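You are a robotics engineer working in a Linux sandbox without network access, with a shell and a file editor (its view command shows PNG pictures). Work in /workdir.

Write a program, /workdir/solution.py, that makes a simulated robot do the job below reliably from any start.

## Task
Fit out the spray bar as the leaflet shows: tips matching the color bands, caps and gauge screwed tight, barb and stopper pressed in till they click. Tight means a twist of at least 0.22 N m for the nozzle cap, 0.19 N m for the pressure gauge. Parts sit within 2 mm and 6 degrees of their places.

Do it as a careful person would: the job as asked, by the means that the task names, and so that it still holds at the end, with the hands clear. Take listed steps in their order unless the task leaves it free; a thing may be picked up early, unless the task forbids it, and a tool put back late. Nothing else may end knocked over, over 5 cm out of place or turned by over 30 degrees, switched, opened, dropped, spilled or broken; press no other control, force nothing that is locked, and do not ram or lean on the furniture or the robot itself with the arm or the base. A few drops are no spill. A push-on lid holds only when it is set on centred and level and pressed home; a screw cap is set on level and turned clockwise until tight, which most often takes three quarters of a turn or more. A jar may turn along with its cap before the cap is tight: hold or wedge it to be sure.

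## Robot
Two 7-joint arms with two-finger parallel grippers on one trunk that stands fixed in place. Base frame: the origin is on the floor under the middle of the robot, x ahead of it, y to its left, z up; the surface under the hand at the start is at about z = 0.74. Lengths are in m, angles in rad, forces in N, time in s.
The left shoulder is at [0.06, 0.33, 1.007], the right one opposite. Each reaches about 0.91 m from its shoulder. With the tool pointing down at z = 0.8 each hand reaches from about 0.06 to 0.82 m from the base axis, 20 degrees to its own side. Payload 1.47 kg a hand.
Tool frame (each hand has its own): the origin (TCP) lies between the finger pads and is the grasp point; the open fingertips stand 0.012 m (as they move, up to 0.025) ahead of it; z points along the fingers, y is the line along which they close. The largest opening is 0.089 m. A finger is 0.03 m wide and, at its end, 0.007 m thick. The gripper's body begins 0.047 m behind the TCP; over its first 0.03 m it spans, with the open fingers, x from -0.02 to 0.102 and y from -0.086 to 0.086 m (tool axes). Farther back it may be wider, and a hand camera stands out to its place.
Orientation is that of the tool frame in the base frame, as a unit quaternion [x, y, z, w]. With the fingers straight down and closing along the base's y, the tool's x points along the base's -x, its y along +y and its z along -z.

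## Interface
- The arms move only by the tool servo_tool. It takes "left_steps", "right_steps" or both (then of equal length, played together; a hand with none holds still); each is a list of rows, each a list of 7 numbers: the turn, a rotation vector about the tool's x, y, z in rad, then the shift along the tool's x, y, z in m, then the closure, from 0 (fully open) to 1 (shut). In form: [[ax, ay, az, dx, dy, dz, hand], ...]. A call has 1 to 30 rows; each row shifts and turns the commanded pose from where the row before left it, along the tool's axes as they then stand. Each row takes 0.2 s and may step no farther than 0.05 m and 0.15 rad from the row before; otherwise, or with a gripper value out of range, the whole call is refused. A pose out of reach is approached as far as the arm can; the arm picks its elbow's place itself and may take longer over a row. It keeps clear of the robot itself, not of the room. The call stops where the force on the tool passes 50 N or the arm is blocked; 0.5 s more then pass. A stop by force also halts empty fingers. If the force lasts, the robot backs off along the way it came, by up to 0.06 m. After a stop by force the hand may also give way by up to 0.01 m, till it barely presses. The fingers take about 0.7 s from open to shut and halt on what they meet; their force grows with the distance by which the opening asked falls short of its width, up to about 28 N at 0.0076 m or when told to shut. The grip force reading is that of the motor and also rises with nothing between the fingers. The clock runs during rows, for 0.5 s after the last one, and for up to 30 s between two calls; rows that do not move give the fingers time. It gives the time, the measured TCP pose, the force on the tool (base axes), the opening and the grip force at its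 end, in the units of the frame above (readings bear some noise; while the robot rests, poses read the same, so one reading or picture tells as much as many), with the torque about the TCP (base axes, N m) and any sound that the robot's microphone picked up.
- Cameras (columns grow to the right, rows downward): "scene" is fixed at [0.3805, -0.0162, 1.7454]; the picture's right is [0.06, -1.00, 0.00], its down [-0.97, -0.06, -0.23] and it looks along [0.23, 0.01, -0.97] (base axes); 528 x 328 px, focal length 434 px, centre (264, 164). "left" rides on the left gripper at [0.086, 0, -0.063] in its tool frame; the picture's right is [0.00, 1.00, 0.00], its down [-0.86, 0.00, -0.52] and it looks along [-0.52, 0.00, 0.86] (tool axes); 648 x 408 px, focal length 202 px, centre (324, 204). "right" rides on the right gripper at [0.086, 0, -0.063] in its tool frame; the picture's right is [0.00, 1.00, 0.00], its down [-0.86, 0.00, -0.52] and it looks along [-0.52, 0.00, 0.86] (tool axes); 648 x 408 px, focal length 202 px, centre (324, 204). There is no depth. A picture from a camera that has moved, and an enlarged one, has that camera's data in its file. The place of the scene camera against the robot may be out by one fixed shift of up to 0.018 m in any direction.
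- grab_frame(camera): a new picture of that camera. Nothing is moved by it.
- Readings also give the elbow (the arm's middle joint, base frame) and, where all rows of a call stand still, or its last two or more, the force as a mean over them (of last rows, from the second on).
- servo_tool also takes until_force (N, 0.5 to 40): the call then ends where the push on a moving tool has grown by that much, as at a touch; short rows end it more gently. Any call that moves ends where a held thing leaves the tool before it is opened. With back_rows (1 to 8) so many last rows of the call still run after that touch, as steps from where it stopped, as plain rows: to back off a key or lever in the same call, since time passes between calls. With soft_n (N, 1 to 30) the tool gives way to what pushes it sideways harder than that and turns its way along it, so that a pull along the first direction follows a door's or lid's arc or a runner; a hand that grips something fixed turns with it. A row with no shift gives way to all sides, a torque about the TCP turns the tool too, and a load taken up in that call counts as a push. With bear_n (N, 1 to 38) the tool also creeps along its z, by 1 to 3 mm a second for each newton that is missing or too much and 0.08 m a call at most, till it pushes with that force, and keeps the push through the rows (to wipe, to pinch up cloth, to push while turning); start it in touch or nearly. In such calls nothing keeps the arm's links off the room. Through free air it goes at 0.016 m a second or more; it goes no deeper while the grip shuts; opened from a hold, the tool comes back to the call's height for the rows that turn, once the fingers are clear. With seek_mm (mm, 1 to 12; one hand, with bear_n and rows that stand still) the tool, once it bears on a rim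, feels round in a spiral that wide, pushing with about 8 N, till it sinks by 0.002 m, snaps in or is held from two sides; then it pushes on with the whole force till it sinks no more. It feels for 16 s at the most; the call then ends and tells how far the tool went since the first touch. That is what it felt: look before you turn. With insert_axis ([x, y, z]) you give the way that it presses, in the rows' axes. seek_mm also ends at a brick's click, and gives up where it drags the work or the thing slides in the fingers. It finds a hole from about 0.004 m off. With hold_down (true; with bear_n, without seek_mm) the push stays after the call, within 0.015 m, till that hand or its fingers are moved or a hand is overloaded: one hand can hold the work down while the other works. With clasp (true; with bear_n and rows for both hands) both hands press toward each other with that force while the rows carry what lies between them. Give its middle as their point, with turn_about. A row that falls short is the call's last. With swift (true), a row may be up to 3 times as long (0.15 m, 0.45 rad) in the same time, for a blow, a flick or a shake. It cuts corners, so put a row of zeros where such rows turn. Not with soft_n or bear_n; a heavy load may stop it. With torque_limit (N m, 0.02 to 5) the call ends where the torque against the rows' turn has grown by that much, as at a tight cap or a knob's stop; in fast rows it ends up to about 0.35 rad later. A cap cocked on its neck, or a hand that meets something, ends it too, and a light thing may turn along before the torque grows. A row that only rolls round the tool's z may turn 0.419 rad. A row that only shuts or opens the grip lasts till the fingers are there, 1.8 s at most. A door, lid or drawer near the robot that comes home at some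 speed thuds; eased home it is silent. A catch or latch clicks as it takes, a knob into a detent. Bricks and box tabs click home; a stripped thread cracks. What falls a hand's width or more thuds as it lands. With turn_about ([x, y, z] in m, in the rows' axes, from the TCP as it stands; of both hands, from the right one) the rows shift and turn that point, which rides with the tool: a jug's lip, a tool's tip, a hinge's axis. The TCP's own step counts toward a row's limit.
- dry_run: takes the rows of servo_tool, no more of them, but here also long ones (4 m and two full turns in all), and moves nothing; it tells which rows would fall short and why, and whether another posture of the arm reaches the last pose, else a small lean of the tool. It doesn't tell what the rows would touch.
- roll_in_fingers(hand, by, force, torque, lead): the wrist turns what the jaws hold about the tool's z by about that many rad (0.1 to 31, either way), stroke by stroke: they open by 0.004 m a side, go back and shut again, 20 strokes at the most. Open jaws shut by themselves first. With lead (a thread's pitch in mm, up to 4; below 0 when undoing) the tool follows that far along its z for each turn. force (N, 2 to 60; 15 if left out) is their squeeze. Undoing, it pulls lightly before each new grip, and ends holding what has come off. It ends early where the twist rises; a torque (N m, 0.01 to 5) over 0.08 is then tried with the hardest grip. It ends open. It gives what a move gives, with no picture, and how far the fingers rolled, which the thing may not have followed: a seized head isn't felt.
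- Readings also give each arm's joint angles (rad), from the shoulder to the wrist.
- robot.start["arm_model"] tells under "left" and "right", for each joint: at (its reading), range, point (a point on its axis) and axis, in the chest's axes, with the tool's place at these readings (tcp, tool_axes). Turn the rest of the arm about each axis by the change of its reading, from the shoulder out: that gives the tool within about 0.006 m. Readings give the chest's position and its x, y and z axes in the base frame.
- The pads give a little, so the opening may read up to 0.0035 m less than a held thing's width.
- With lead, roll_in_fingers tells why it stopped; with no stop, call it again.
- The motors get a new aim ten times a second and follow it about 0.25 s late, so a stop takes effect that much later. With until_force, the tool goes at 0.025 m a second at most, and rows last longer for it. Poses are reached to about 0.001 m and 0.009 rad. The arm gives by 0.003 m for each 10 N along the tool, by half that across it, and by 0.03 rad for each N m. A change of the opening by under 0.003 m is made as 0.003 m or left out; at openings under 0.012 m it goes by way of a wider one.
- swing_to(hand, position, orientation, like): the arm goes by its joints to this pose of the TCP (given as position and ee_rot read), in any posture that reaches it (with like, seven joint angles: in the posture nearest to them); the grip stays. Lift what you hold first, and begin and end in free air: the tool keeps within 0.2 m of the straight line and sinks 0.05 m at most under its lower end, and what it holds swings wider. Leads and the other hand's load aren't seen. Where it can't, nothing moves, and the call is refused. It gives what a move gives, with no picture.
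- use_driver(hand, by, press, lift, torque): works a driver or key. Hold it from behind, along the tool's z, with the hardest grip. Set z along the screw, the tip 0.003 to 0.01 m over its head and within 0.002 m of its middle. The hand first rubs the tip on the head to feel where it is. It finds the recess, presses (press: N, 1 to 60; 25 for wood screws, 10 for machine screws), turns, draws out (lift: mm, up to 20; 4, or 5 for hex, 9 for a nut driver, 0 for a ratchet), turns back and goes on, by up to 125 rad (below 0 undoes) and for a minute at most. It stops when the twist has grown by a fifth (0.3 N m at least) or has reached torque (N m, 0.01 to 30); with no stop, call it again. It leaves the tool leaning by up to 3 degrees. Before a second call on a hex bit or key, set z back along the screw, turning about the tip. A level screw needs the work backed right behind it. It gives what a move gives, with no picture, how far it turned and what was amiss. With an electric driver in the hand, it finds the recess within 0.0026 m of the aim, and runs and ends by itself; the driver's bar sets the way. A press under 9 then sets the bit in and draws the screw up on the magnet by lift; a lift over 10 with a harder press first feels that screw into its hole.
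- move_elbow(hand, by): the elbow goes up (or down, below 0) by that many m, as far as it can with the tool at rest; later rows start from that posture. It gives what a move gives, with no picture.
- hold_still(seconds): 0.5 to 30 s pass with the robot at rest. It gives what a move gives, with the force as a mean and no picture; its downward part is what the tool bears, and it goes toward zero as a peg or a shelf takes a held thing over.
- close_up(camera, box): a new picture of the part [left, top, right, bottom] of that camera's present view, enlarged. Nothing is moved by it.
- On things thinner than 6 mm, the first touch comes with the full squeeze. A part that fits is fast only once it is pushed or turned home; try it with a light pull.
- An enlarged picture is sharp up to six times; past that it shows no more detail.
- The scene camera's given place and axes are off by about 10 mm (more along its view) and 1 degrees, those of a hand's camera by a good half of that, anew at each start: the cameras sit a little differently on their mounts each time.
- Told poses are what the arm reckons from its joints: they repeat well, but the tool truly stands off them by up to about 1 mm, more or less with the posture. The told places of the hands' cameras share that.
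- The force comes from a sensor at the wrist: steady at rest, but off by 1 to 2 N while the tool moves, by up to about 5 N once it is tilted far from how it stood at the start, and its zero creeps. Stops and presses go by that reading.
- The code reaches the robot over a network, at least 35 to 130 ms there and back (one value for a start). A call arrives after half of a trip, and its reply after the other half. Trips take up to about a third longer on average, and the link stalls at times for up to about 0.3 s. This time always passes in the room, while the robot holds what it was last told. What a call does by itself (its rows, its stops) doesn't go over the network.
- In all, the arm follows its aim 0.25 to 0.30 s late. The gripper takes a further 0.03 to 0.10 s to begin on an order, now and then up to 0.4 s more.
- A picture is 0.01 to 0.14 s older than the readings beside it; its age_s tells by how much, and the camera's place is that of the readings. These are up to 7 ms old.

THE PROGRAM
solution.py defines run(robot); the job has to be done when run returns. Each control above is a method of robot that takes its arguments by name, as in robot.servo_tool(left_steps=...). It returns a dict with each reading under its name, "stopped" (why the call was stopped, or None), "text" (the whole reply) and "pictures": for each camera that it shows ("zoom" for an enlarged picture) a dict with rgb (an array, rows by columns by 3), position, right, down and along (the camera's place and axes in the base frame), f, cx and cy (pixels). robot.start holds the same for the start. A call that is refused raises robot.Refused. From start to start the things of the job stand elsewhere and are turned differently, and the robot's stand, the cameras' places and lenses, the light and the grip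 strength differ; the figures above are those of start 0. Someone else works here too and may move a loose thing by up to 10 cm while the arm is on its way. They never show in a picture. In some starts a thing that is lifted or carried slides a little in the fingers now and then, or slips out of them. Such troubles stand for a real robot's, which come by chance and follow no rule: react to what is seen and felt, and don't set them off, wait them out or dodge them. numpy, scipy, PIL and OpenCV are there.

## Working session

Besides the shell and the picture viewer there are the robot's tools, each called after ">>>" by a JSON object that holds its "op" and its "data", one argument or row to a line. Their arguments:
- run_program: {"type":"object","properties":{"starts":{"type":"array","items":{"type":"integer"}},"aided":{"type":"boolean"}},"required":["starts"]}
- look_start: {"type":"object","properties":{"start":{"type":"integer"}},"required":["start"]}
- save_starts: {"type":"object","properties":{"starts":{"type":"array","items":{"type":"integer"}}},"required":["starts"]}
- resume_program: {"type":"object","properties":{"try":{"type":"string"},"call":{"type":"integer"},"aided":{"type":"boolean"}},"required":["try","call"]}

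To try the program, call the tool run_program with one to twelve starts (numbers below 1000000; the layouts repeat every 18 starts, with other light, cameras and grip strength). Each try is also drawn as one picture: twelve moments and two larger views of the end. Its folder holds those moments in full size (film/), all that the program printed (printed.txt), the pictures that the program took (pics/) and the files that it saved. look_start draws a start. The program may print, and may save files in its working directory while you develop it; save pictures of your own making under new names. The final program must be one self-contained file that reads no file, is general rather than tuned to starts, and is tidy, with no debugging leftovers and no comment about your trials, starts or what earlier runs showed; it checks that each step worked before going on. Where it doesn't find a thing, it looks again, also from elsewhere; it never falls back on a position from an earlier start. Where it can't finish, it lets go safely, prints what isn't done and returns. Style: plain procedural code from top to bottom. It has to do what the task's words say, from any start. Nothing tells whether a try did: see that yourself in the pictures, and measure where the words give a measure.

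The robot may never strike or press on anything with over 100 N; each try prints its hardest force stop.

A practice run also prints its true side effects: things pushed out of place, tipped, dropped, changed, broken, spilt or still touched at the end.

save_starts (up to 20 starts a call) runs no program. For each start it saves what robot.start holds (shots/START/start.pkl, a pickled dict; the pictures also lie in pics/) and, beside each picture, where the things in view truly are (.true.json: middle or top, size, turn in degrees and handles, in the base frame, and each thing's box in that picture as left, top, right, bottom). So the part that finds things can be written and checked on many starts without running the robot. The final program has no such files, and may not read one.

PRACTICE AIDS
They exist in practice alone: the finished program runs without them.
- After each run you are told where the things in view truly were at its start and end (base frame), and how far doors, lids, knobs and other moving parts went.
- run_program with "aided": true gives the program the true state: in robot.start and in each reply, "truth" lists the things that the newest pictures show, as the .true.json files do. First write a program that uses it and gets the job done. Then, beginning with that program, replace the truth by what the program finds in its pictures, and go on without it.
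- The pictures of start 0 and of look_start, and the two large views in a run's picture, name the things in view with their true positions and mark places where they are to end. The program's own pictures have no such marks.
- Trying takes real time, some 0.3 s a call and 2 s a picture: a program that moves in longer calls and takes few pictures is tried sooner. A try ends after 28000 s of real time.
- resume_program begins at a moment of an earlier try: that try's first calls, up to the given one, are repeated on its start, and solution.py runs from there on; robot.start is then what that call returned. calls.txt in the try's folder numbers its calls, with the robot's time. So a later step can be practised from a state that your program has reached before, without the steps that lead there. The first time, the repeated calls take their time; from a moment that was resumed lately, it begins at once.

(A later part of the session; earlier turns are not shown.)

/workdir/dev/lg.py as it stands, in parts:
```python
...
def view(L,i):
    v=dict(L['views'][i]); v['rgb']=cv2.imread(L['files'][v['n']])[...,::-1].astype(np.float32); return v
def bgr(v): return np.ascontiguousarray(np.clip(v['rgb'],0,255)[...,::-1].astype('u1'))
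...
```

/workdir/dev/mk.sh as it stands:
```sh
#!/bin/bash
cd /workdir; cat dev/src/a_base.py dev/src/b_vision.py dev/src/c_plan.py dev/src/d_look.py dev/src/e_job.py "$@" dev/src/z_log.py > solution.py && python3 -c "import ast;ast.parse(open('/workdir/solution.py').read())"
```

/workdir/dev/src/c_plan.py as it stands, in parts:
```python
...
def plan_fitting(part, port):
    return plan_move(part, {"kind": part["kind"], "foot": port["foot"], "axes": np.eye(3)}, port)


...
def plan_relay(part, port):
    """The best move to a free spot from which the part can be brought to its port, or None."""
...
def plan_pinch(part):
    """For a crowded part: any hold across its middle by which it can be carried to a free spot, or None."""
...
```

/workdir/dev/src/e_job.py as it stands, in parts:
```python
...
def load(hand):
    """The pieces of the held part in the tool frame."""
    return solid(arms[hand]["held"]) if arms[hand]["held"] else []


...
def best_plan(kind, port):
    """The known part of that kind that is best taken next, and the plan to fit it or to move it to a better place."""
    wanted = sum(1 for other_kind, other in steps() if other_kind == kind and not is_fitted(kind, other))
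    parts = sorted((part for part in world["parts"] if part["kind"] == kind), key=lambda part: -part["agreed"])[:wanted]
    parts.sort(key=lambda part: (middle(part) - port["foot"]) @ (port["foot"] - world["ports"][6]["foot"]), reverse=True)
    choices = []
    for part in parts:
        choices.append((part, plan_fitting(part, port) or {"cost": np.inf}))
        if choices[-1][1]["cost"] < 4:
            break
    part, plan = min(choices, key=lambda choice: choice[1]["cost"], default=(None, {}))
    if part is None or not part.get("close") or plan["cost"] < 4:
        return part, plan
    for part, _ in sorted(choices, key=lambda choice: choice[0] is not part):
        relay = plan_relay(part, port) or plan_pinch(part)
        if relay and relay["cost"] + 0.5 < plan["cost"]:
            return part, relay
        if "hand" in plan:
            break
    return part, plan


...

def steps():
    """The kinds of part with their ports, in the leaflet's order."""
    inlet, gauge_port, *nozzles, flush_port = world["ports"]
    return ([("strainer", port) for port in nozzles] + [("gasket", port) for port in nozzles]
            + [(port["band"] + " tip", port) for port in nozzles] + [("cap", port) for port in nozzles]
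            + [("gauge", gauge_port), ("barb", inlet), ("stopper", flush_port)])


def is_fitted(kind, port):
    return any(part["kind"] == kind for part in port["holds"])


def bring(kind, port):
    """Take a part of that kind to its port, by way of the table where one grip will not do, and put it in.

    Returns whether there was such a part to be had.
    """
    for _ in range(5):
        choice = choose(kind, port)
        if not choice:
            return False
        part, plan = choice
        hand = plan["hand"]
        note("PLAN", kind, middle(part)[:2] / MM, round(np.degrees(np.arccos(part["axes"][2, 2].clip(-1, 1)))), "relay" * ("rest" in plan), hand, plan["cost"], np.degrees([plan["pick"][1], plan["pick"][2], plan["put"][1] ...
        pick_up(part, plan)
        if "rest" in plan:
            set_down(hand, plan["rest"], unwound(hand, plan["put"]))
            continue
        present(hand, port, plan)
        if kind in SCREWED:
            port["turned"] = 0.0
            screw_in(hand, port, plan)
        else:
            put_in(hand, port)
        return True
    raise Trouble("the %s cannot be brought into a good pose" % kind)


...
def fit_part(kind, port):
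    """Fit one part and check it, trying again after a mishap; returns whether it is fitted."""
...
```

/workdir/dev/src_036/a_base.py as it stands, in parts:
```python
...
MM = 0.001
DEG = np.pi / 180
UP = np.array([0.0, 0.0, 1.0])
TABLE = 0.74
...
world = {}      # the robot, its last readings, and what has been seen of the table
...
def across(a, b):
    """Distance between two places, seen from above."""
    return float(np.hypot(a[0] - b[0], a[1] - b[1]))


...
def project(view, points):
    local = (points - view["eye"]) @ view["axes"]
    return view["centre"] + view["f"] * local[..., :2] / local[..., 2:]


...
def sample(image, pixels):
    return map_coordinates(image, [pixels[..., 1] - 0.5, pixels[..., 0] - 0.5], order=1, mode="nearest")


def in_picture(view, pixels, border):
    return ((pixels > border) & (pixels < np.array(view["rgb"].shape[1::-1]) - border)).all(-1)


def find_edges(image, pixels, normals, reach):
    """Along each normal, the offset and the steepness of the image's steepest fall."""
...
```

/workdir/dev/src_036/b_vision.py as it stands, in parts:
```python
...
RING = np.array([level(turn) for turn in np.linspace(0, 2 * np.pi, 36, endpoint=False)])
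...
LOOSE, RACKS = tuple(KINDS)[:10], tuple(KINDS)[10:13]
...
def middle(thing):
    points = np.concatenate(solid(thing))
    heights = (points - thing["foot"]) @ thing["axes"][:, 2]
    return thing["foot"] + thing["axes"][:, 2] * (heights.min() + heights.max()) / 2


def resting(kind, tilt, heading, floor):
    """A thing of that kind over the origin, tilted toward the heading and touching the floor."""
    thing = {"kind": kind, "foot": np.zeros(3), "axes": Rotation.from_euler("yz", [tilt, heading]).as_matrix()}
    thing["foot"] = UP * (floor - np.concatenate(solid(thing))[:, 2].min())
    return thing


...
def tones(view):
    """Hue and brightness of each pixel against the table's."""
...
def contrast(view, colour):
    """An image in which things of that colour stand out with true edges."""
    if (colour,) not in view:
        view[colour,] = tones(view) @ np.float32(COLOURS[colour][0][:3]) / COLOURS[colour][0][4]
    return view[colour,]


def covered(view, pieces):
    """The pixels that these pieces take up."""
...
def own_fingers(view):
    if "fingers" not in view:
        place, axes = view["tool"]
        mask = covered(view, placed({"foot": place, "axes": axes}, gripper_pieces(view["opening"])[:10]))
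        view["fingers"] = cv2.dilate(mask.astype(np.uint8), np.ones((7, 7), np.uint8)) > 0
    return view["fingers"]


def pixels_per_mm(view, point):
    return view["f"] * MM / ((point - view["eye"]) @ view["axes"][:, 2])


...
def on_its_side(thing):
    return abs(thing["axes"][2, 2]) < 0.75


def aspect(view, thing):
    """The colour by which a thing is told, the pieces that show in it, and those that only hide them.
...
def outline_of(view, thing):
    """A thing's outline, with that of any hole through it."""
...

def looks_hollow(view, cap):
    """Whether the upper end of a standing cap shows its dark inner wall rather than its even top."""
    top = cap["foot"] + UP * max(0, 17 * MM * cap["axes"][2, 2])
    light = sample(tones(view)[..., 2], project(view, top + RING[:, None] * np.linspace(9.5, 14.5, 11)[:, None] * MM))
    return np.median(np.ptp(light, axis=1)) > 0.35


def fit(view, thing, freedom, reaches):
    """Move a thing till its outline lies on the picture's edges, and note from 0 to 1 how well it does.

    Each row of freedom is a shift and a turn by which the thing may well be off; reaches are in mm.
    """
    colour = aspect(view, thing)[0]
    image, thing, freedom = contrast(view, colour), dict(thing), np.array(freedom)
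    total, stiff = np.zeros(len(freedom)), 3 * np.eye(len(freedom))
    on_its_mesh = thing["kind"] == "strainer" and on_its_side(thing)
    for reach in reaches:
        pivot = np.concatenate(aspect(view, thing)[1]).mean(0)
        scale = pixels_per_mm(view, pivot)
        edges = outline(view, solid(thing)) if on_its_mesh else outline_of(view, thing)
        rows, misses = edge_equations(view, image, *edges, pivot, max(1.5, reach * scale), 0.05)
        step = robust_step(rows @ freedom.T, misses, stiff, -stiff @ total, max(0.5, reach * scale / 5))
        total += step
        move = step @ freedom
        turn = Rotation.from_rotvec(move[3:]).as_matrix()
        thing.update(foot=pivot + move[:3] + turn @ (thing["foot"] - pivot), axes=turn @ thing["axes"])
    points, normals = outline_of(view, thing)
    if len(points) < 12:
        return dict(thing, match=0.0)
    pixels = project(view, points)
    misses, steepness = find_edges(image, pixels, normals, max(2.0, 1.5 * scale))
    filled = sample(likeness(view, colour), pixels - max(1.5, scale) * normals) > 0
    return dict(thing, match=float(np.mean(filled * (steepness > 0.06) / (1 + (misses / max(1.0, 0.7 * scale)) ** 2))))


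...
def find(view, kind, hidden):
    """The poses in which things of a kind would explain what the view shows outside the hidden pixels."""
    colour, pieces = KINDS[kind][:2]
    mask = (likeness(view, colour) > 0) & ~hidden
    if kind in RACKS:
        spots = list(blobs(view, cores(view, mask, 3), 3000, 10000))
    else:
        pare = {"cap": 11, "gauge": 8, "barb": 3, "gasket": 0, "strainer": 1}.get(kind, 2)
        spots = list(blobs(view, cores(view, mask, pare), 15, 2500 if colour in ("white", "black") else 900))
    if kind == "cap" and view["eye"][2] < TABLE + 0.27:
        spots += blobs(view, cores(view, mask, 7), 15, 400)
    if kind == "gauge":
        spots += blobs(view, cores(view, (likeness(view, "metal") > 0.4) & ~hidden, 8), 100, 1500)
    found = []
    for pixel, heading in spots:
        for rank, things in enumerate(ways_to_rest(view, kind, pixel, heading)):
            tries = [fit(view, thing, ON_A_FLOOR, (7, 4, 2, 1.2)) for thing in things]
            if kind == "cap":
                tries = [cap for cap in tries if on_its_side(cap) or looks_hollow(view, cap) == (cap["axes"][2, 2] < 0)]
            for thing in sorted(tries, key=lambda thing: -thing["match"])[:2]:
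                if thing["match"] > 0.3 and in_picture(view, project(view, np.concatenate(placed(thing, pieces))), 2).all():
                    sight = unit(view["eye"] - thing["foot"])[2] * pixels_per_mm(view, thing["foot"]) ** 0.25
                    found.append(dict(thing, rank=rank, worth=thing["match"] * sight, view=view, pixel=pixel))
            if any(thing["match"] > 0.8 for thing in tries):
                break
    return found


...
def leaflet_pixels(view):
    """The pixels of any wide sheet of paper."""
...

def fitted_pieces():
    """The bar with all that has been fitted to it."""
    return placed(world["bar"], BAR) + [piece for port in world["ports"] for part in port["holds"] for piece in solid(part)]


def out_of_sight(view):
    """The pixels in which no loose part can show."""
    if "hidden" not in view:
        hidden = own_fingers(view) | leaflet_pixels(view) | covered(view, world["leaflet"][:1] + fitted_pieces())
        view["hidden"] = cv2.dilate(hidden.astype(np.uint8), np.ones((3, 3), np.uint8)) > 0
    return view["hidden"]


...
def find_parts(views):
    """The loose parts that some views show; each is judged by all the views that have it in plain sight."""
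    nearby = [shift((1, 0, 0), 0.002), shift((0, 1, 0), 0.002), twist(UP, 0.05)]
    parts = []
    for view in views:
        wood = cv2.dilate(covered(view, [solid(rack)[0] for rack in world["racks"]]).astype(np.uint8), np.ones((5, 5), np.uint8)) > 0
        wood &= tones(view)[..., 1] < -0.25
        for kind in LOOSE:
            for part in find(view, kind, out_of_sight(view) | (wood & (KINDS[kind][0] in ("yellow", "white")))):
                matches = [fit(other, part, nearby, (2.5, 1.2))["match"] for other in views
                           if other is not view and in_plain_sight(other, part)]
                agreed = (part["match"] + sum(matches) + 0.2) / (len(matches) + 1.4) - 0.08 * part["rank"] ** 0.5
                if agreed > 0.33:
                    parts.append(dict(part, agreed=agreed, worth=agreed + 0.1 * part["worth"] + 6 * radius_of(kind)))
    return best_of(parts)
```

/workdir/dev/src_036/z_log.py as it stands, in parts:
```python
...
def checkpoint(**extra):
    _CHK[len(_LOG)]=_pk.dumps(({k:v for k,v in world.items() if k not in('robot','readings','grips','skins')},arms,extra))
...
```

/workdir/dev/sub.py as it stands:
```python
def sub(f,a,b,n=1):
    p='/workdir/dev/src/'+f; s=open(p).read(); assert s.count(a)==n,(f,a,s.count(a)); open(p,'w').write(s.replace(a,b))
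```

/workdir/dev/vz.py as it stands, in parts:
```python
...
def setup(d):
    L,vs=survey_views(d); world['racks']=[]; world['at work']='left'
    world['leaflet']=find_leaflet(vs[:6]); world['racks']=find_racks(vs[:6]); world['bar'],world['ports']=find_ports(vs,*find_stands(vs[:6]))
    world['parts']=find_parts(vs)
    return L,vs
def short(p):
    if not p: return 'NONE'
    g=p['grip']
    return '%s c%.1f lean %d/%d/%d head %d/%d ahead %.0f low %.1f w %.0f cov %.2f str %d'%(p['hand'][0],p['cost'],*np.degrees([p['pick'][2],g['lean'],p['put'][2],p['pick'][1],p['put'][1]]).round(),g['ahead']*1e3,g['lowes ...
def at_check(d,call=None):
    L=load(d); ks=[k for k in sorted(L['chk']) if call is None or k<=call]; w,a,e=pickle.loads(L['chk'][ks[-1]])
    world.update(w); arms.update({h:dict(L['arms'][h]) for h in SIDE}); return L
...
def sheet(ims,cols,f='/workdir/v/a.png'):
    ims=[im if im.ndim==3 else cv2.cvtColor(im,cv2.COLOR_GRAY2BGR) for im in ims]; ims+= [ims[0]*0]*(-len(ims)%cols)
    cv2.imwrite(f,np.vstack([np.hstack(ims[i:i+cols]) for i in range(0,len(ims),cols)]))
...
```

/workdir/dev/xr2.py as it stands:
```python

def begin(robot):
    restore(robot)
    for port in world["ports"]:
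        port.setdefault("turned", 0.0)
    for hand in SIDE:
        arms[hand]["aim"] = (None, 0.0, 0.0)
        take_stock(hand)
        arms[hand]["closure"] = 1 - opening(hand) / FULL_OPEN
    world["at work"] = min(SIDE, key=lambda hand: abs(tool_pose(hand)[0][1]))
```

View /workdir/v/a.png

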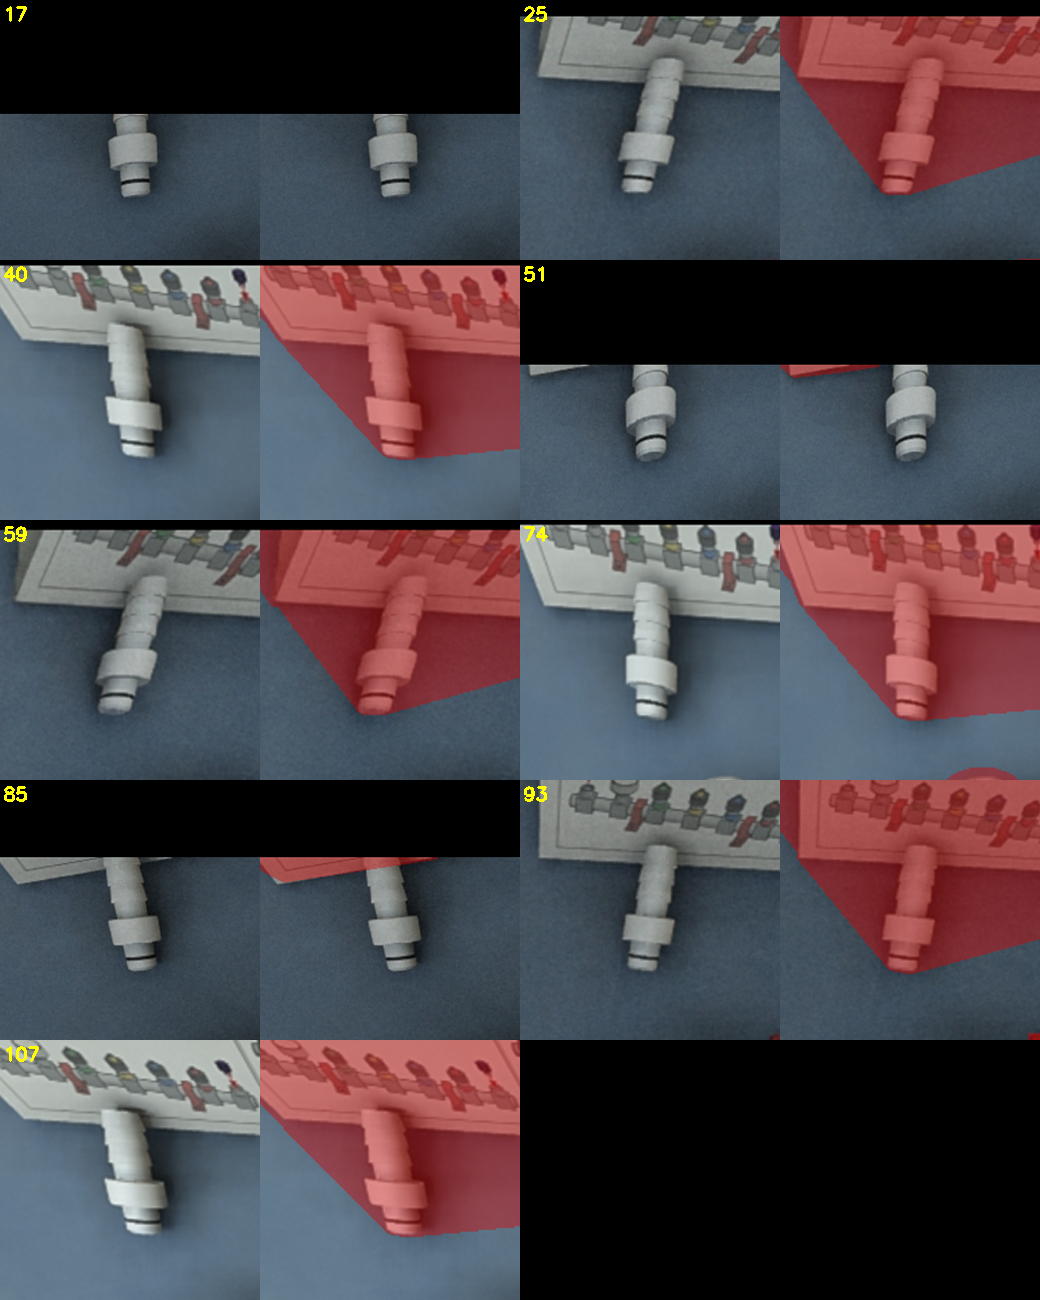

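```bash
cd /workdir; cat > dev/t46.py <<'E'
exec(open('/workdir/dev/vz.py').read())
L=at_check('runs/037_start80'); pt=np.array([0.859,0.166,0.756])
def out_of_sight(view):
    if "hidden" not in view:
        hidden = own_fingers(view) | (leaflet_pixels(view) & covered(view, world["leaflet"])) | covered(view, world["leaflet"][:1] + fitted_pieces())
        view["hidden"] = cv2.dilate(hidden.astype(np.uint8), np.ones((3, 3), np.uint8)) > 0
    return view["hidden"]
vs=[view(L,i) for i,v in enumerate(L['views']) if 11<=v['call']<=44]
ims=[]
for v in vs:
    im=bgr(v); hid=out_of_sight(v); im[hid]=im[hid]*0.6+np.array([0,0,90]); ims.append(cv2.resize(im,None,fx=0.62,fy=0.62))
sheet(ims,3)
ps=find_parts(vs)
for p in ps: print(p['kind'],middle(p).round(3),p['axes'][:,2].round(2),round(p['agreed'],2))
p=resting('barb',97*DEG,-9*DEG,TABLE); p['foot'][:2]+=pt[:2]-middle(p)[:2]; world['parts']=[p]; port=world['ports'][0]
print(short(plan_fitting(p,port))); print(short(plan_relay(p,port))); r=plan_pinch(p); print(r and (r['cost'],r['hand'],r['pick']))
E
python3 dev/t46.py
```

```text
stopper [ 0.474 -0.312  0.752] [ 0.03 -1.    0.  ] 0.76
cap [0.773 0.007 0.757] [-1.   -0.02  0.  ] 0.44
barb [0.859 0.167 0.753] [ 0.99  0.03 -0.12] 0.43
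cap [ 0.777 -0.184  0.757] [-1.    0.01  0.  ] 0.4
cap [0.775 0.132 0.757] [0.98 0.21 0.  ] 0.35
yellow tip [ 0.77  -0.245  0.75 ] [0. 0. 1.] 0.36
NONE
NONE
(np.float64(8.79744519692377), 'left', (array([0.85016771, 0.16779422, 0.77047297]), np.float64(-0.3490658503988659), np.float64(0.6108652381980153)))
```

View /workdir/v/a.png

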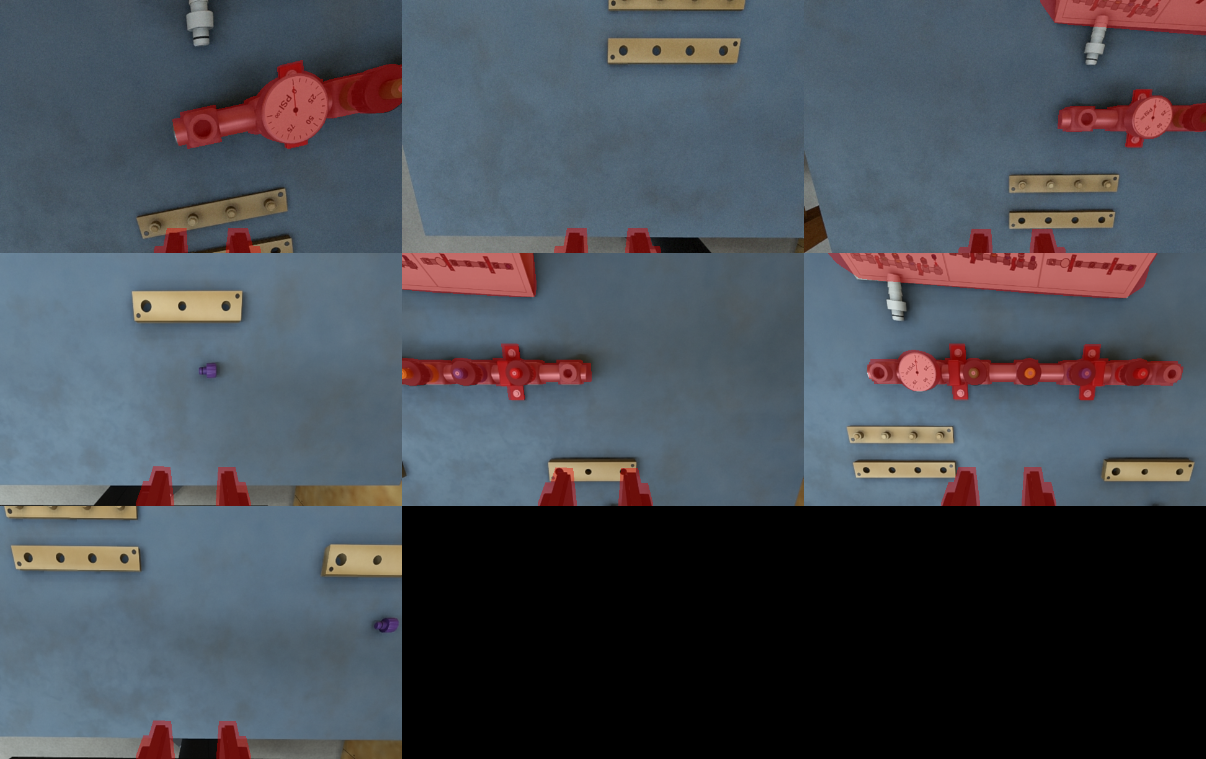

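```bash
cd /workdir; cat > dev/t47.py <<'E'
exec(open('/workdir/dev/vz.py').read())
import glob
for d in sorted(glob.glob('runs/036_*')):
    L=load(d); seen=set()
    for k in sorted(L['chk']):
        w,a,e=pickle.loads(L['chk'][k])
        for p in w['parts']:
            if p['agreed']<0.5: seen.add('%s(%.0f,%.0f,%d,%.2f)'%(p['kind'],*middle(p)[:2]*1e3,np.degrees(np.arccos(p['axes'][2,2].clip(-1,1))),p['agreed']))
    print(d[-2:],' '.join(sorted(seen))[:330])
def sharp(v,t):
    P,n=outline_of(v,t); px=project(v,P); m,s=find_edges(contrast(v,aspect(v,t)[0]),px,n,max(2.0,1.5*pixels_per_mm(v,t['foot'])))
    return np.percentile(s,[25,50,75]).round(2)
for d,calls in (('runs/037_start80',(17,)),('runs/034_start75',(43,46,79,84,104,109)),('runs/036_start80',(17,25,30,35,40,44,48))):
    L=at_check(d,100)
    for i,v in enumerate(L['views']):
        if v['call'] in calls or (d[5:8]=='036' and 15<v['call']<50 and 'calibrate' not in v['stack']):
            v=view(L,i)
            for f in find(v,'cap',out_of_sight(v)): print(d[5:8],v['call'],(middle(f)[:2]*1e3).round(),f['rank'],round(f['match'],2),sharp(v,f))
E
python3 dev/t47.py
```

```text
76 cap(771,-219,90,0.35) cap(775,-238,90,0.34) strainer(755,162,83,0.34) strainer(758,123,83,0.34)
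77 strainer(709,-188,83,0.35)
78 strainer(708,162,83,0.43) strainer(709,96,83,0.35) strainer(710,182,83,0.42) strainer(730,159,83,0.34) strainer(730,81,83,0.34) strainer(731,162,83,0.42)
79 strainer(533,-325,83,0.39) yellow tip(719,-217,101,0.33)
80 cap(647,-259,90,0.41) cap(773,-2,89,0.35) cap(773,-87,89,0.36) cap(776,-184,90,0.34) strainer(755,-211,83,0.35)
81 cap(721,49,90,0.35) cap(724,-273,90,0.35) cap(759,-302,0,0.37)
82 barb(552,-3,97,0.36) strainer(713,-190,83,0.45) strainer(722,-264,179,0.44) yellow tip(720,-262,101,0.39) yellow tip(723,-195,101,0.36) yellow tip(725,-257,0,0.39)
83 strainer(367,165,0,0.47)
84 strainer(635,-306,0,0.36)
85 
86 
87 cap(723,-164,0,0.39) strainer(508,-290,0,0.44) strainer(730,-337,83,0.49) strainer(730,-408,83,0.37)
037 17 [781.  38.] 2 0.35 [0.   0.08 0.17]
037 17 [781.  38.] 2 0.34 [0.   0.07 0.17]
037 17 [777. 127.] 2 0.39 [0.01 0.1  0.45]
037 17 [777. 127.] 2 0.38 [0.02 0.1  0.47]
037 17 [780.  38.] 2 0.4 [0.   0.08 0.24]
037 17 [780.  38.] 2 0.4 [0.   0.09 0.52]
037 17 [775. 132.] 2 0.44 [0.04 0.12 0.68]
037 17 [775. 132.] 2 0.44 [0.05 0.11 0.68]
034 43 [ 609. -335.] 1 0.73 [0.67 0.79 0.94]
034 43 [ 607. -334.] 2 0.56 [0.53 0.66 0.78]
034 43 [ 607. -334.] 2 0.56 [0.53 0.66 0.78]
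034 46 [ 609. -335.] 1 0.7 [0.4  0.77 1.34]
034 46 [ 609. -338.] 2 0.41 [0.   0.32 0.52]
034 46 [ 609. -338.] 2 0.41 [0.   0.35 0.55]
034 46 [ 519. -329.] 2 0.35 [0.   0.11 0.43]
034 79 [445.   8.] 0 0.32 [0.02 0.26 0.97]
034 79 [448.   6.] 2 0.5 [0.2  0.75 1.11]
034 79 [448.   6.] 2 0.48 [0.25 0.75 1.08]
034 84 [448.   7.] 0 0.33 [0.02 0.14 1.01]
034 84 [447.   7.] 2 0.9 [0.82 0.94 1.11]
034 84 [447.   7.] 2 0.89 [0.85 0.94 1.09]
034 104 [ 546. -127.] 0 0.61 [0.44 0.61 0.7 ]
034 104 [ 552. -131.] 1 0.33 [0.01 0.4  0.55]
034 104 [ 549. -130.] 2 0.33 [0.   0.04 0.67]
034 104 [ 549. -130.] 2 0.32 [0.   0.03 0.68]
034 109 [ 547. -127.] 0 0.87 [0.8  0.89 0.97]
036 19 [690.  39.] 0 0.75 [0.79 0.89 1.36]
036 19 [698.  39.] 1 0.32 [0.   0.07 0.72]
036 19 [692.  46.] 2 0.75 [0.79 0.89 1.33]
036 19 [692.  46.] 2 0.75 [0.79 0.89 1.33]
036 19 [628.  27.] 0 0.69 [0.88 0.99 1.42]
036 19 [630.  34.] 2 0.69 [0.88 1.   1.4 ]
036 19 [630.  34.] 2 0.69 [0.88 1.   1.4 ]
036 33 [ 545. -173.] 2 0.42 [0.   0.12 0.39]
036 33 [ 545. -173.] 2 0.42 [0.   0.12 0.39]
036 37 [ 643. -265.] 0 0.75 [0.35 0.4  0.57]
036 37 [ 650. -269.] 1 0.43 [0.   0.53 0.9 ]
036 37 [ 651. -267.] 2 0.44 [0.   0.37 0.7 ]
036 37 [ 651. -267.] 2 0.44 [0.   0.37 0.7 ]
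036 37 [ 556. -165.] 2 0.38 [0.   0.25 0.37]
036 37 [ 556. -165.] 2 0.38 [0.   0.25 0.37]
036 41 [773.  -3.] 2 0.46 [0.01 0.11 1.26]
036 41 [773.  -3.] 2 0.46 [0.01 0.11 1.26]
036 41 [715. -18.] 0 0.61 [0.26 0.4  0.44]
036 41 [721. -20.] 2 0.4 [0.02 0.39 0.81]
036 41 [721. -20.] 2 0.4 [0.02 0.39 0.81]
036 41 [688.  39.] 0 0.53 [0.28 0.31 0.39]
036 41 [697.  35.] 1 0.36 [0.   0.48 0.75]
036 41 [694.  32.] 2 0.39 [0.   0.24 0.43]
036 41 [694.  32.] 2 0.39 [0.   0.24 0.43]
036 41 [ 643. -264.] 0 0.76 [0.86 0.97 1.33]
036 41 [ 646. -258.] 2 0.76 [0.85 0.97 1.25]
036 41 [ 646. -258.] 2 0.76 [0.85 0.97 1.25]
036 41 [625.  28.] 0 0.84 [0.37 0.4  0.77]
036 41 [ 550. -161.] 0 0.35 [0.   0.14 0.28]
036 41 [ 555. -158.] 2 0.62 [0.11 0.18 0.34]
036 41 [ 555. -158.] 2 0.62 [0.11 0.18 0.34]
036 48 [715. -19.] 0 0.8 [0.58 0.72 1.03]
036 48 [709. -24.] 1 0.3 [0.   0.19 0.69]
036 48 [712. -20.] 2 0.59 [0.4  0.64 0.74]
036 48 [712. -20.] 2 0.59 [0.32 0.64 0.73]
036 48 [688.  40.] 0 0.79 [0.75 0.81 1.06]
036 48 [685.  38.] 2 0.52 [0.45 0.77 0.82]
036 48 [685.  38.] 2 0.52 [0.44 0.77 0.82]
036 48 [ 643. -263.] 0 0.74 [1.02 1.09 1.24]
036 48 [ 641. -257.] 2 0.72 [1.02 1.08 1.21]
036 48 [ 641. -257.] 2 0.71 [1.02 1.08 1.21]
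036 48 [626.  28.] 0 0.84 [0.72 0.76 0.87]
```

```bash
cd /workdir; cat > /tmp/e.py <<'E'
exec(open('/workdir/dev/sub.py').read())
s=open('/workdir/dev/src/b_vision.py').read()
a=s.index('def looks_hollow('); b=s.index('def fit(view')
s=s[:a]+'''def passes_for_a_cap(view, cap):
    """Whether a lying cap has sharper edges than a shadow, and a standing one shows a hollow only when on its head."""
    if on_its_side(cap):
        points, normals = outline_of(view, cap)
        return np.median(find_edges(contrast(view, "black"), project(view, points), normals, 3.0)[1]) > 0.28
    top = cap["foot"] + UP * max(0, 17 * MM * cap["axes"][2, 2])
    light = sample(tones(view)[..., 2], project(view, top + RING[:, None] * np.linspace(9.5, 14.5, 11)[:, None] * MM))
    return (np.median(np.ptp(light, axis=1)) > 0.35) == (cap["axes"][2, 2] < 0)


'''+s[b:]
open('/workdir/dev/src/b_vision.py','w').write(s)
sub('b_vision.py','''            if kind == "cap":
                tries = [cap for cap in tries if on_its_side(cap) or looks_hollow(view, cap) == (cap["axes"][2, 2] < 0)]
            for thing in sorted(tries, key=lambda thing: -thing["match"])[:2]:
                if thing["match"] > 0.3 and in_picture(''','''            tries = [thing for thing in tries if thing["match"] > 0.3 and (kind != "cap" or passes_for_a_cap(view, thing))]
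            for thing in sorted(tries, key=lambda thing: -thing["match"])[:2]:
                if in_picture(''')
sub('b_vision.py','''        hidden = own_fingers(view) | leaflet_pixels(view) | covered(view, world["leaflet"][:1] + fitted_pieces())
''','''        paper = leaflet_pixels(view) & (covered(view, world["leaflet"]) if world["leaflet"] else True)
        hidden = own_fingers(view) | paper | covered(view, world["leaflet"][:1] + fitted_pieces())
''')
s=open('/workdir/dev/src/e_job.py').read()
a=s.index('def steps():'); b=s.index('def bring(')
block=s[a:b]; s=s[:a]+s[b:]; open('/workdir/dev/src/e_job.py','w').write(s)
block+='''def missing(kind):
    """How many parts of that kind are still to be fitted."""
    return sum(1 for other, port in steps() if other == kind and not is_fitted(kind, port))


'''
sub('b_vision.py','def fitted_pieces():',block+'def fitted_pieces():')
sub('b_vision.py','        for kind in LOOSE:\n','        for kind in filter(missing, LOOSE):\n')
sub('e_job.py','''    wanted = sum(1 for other_kind, other in steps() if other_kind == kind and not is_fitted(kind, other))
''','')
sub('e_job.py','''key=lambda part: -part["agreed"])[:wanted]''','''key=lambda part: -part["agreed"])[:missing(kind)]''')
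E
python3 /tmp/e.py; cat > dev/xn.py <<'E'

def do_the_job():
    for kind, port in [(k, p) for k, p in steps() if not is_fitted(k, p)][:_N]:
        checkpoint(tag=kind)
        if not fit_part(kind, port):
            return
E
dev/mk.sh dev/state.py dev/xr2.py; cat > dev/t48.py <<'E'
exec(open('/workdir/dev/vz.py').read())
for d in sys.argv[1:]:
    L,vs=setup(d); w=pickle.loads(L['chk'][min(L['chk'])])[0]
    f=lambda ps:sorted('%s(%.0f,%.0f,%d,%.2f)'%(p['kind'],*middle(p)[:2]*1e3,np.degrees(np.arccos(p['axes'][2,2].clip(-1,1))),p['agreed']) for p in ps)
    a,b=f(w['parts']),f(world['parts'])
    near=lambda p,ps:any(q['kind']==p['kind'] and across(middle(p),middle(q))<0.004 for q in ps)
    print(d[-2:],len(a),len(b),'gone',f([p for p in w['parts'] if not near(p,world['parts'])]),'new',f([p for p in world['parts'] if not near(p,w['parts'])]),flush=True)
E
ls -d runs/036_* | xargs -P 2 -n 6 python3 dev/t48.py
```

```text
76 22 21 gone ['cap(775,-238,90,0.34)'] new []
82 20 20 gone [] new []
77 20 20 gone [] new []
83 19 19 gone [] new []
84 19 19 gone [] new []
78 21 21 gone [] new []
85 19 19 gone [] new []
79 19 19 gone [] new []
80 22 19 gone ['cap(773,-2,89,0.35)', 'cap(773,-87,89,0.36)', 'cap(776,-184,90,0.34)'] new []
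86 19 19 gone [] new []
87 22 22 gone [] new []
81 19 19 gone [] new []
```

>>> {"op": "resume_program", "data": {
  "try": "036_start80",
  "call": 963
}}

```text
start 80: the program ran to its end; ended at 1913 s after 272 calls; force stops 0; side effects: none; picture: runs/038_start80/film.png
truly, at the start (base frame, m): tip strainer middle [0.47, 0.239, 0.753], turned 96.0 degrees; tip gasket middle [0.64, 0.27, 0.757], turned -90.0 degrees; green spray tip middle [0.472, 0.113, 0.75], turned 144.0 degrees; tip strainer middle [0.665, -0.031, 0.753], turned -53.0 degrees; tip gasket middle [0.64, 0.22, 0.757], turned -90.0 degrees; yellow spray tip middle [0.512, 0.059, 0.75], turned -19.0 degrees; tip strainer middle [0.797, -0.01, 0.753], turned 180.0 degrees; tip gasket middle [0.64, 0.17, 0.757], turned -90.0 degrees; blue spray tip middle [0.621, -0.093, 0.75], turned 109.0 degrees; tip strainer middle [0.705, -0.128, 0.753], turned -31.0 degrees; tip gasket middle [0.64, 0.12, 0.757], turned -90.0 degrees; red spray tip middle [0.385, 0.096, 0.75], turned 26.0 degrees; nozzle cap middle [0.689, 0.04, 0.749], turned -127.0 degrees; nozzle cap middle [0.716, -0.019, 0.749], turned 95.0 degrees; nozzle cap middle [0.644, -0.265, 0.749], turned -51.0 degrees; nozzle cap middle [0.627, 0.028, 0.749], turned -59.0 degrees
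truly, at the end (base frame, m): green spray tip middle [0.75, 0.04, 0.827], turned 122.0 degrees; yellow spray tip middle [0.75, -0.035, 0.827], turned -44.0 degrees; nozzle cap middle [0.75, 0.04, 0.816], turned -131.0 degrees; nozzle cap middle [0.75, -0.185, 0.816], turned 104.0 degrees; nozzle cap middle [0.75, -0.11, 0.816], turned -40.0 degrees; nozzle cap middle [0.75, -0.035, 0.816], turned -71.0 degrees; hose barb middle [0.75, 0.185, 0.817], turned -88.0 degrees; flush stopper middle [0.75, -0.25, 0.804], turned -69.0 degrees; pressure gauge middle [0.75, 0.115, 0.812], turned 136.0 degrees
1774 176 the right arm stopped on its way: stopped in row 30 (right hand): the hel
All parts are fitted.
```

```bash
cd /workdir; ls; ls dev/src; wc -l dev/src/*; cat dev/mk.sh; ls runs | tail -20
```

```text
dev
pics
runs
shots
solution.py
start0
v
a_base.py
b_vision.py
c_plan.py
d_look.py
e_job.py
z_log.py
   475 dev/src/a_base.py
   541 dev/src/b_vision.py
   288 dev/src/c_plan.py
    91 dev/src/d_look.py
   631 dev/src/e_job.py
    41 dev/src/z_log.py
  2067 total
#!/bin/bash
cd /workdir; cat dev/src/a_base.py dev/src/b_vision.py dev/src/c_plan.py dev/src/d_look.py dev/src/e_job.py "$@" dev/src/z_log.py > solution.py && python3 -c "import ast;ast.parse(open('/workdir/solution.py').read())"
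031_start74
031_start75
032_start64
033_start67
034_start75
035_start64
036_start76
036_start77
036_start78
036_start79
036_start80
036_start81
036_start82
036_start83
036_start84
036_start85
036_start86
036_start87
037_start80
038_start80
```

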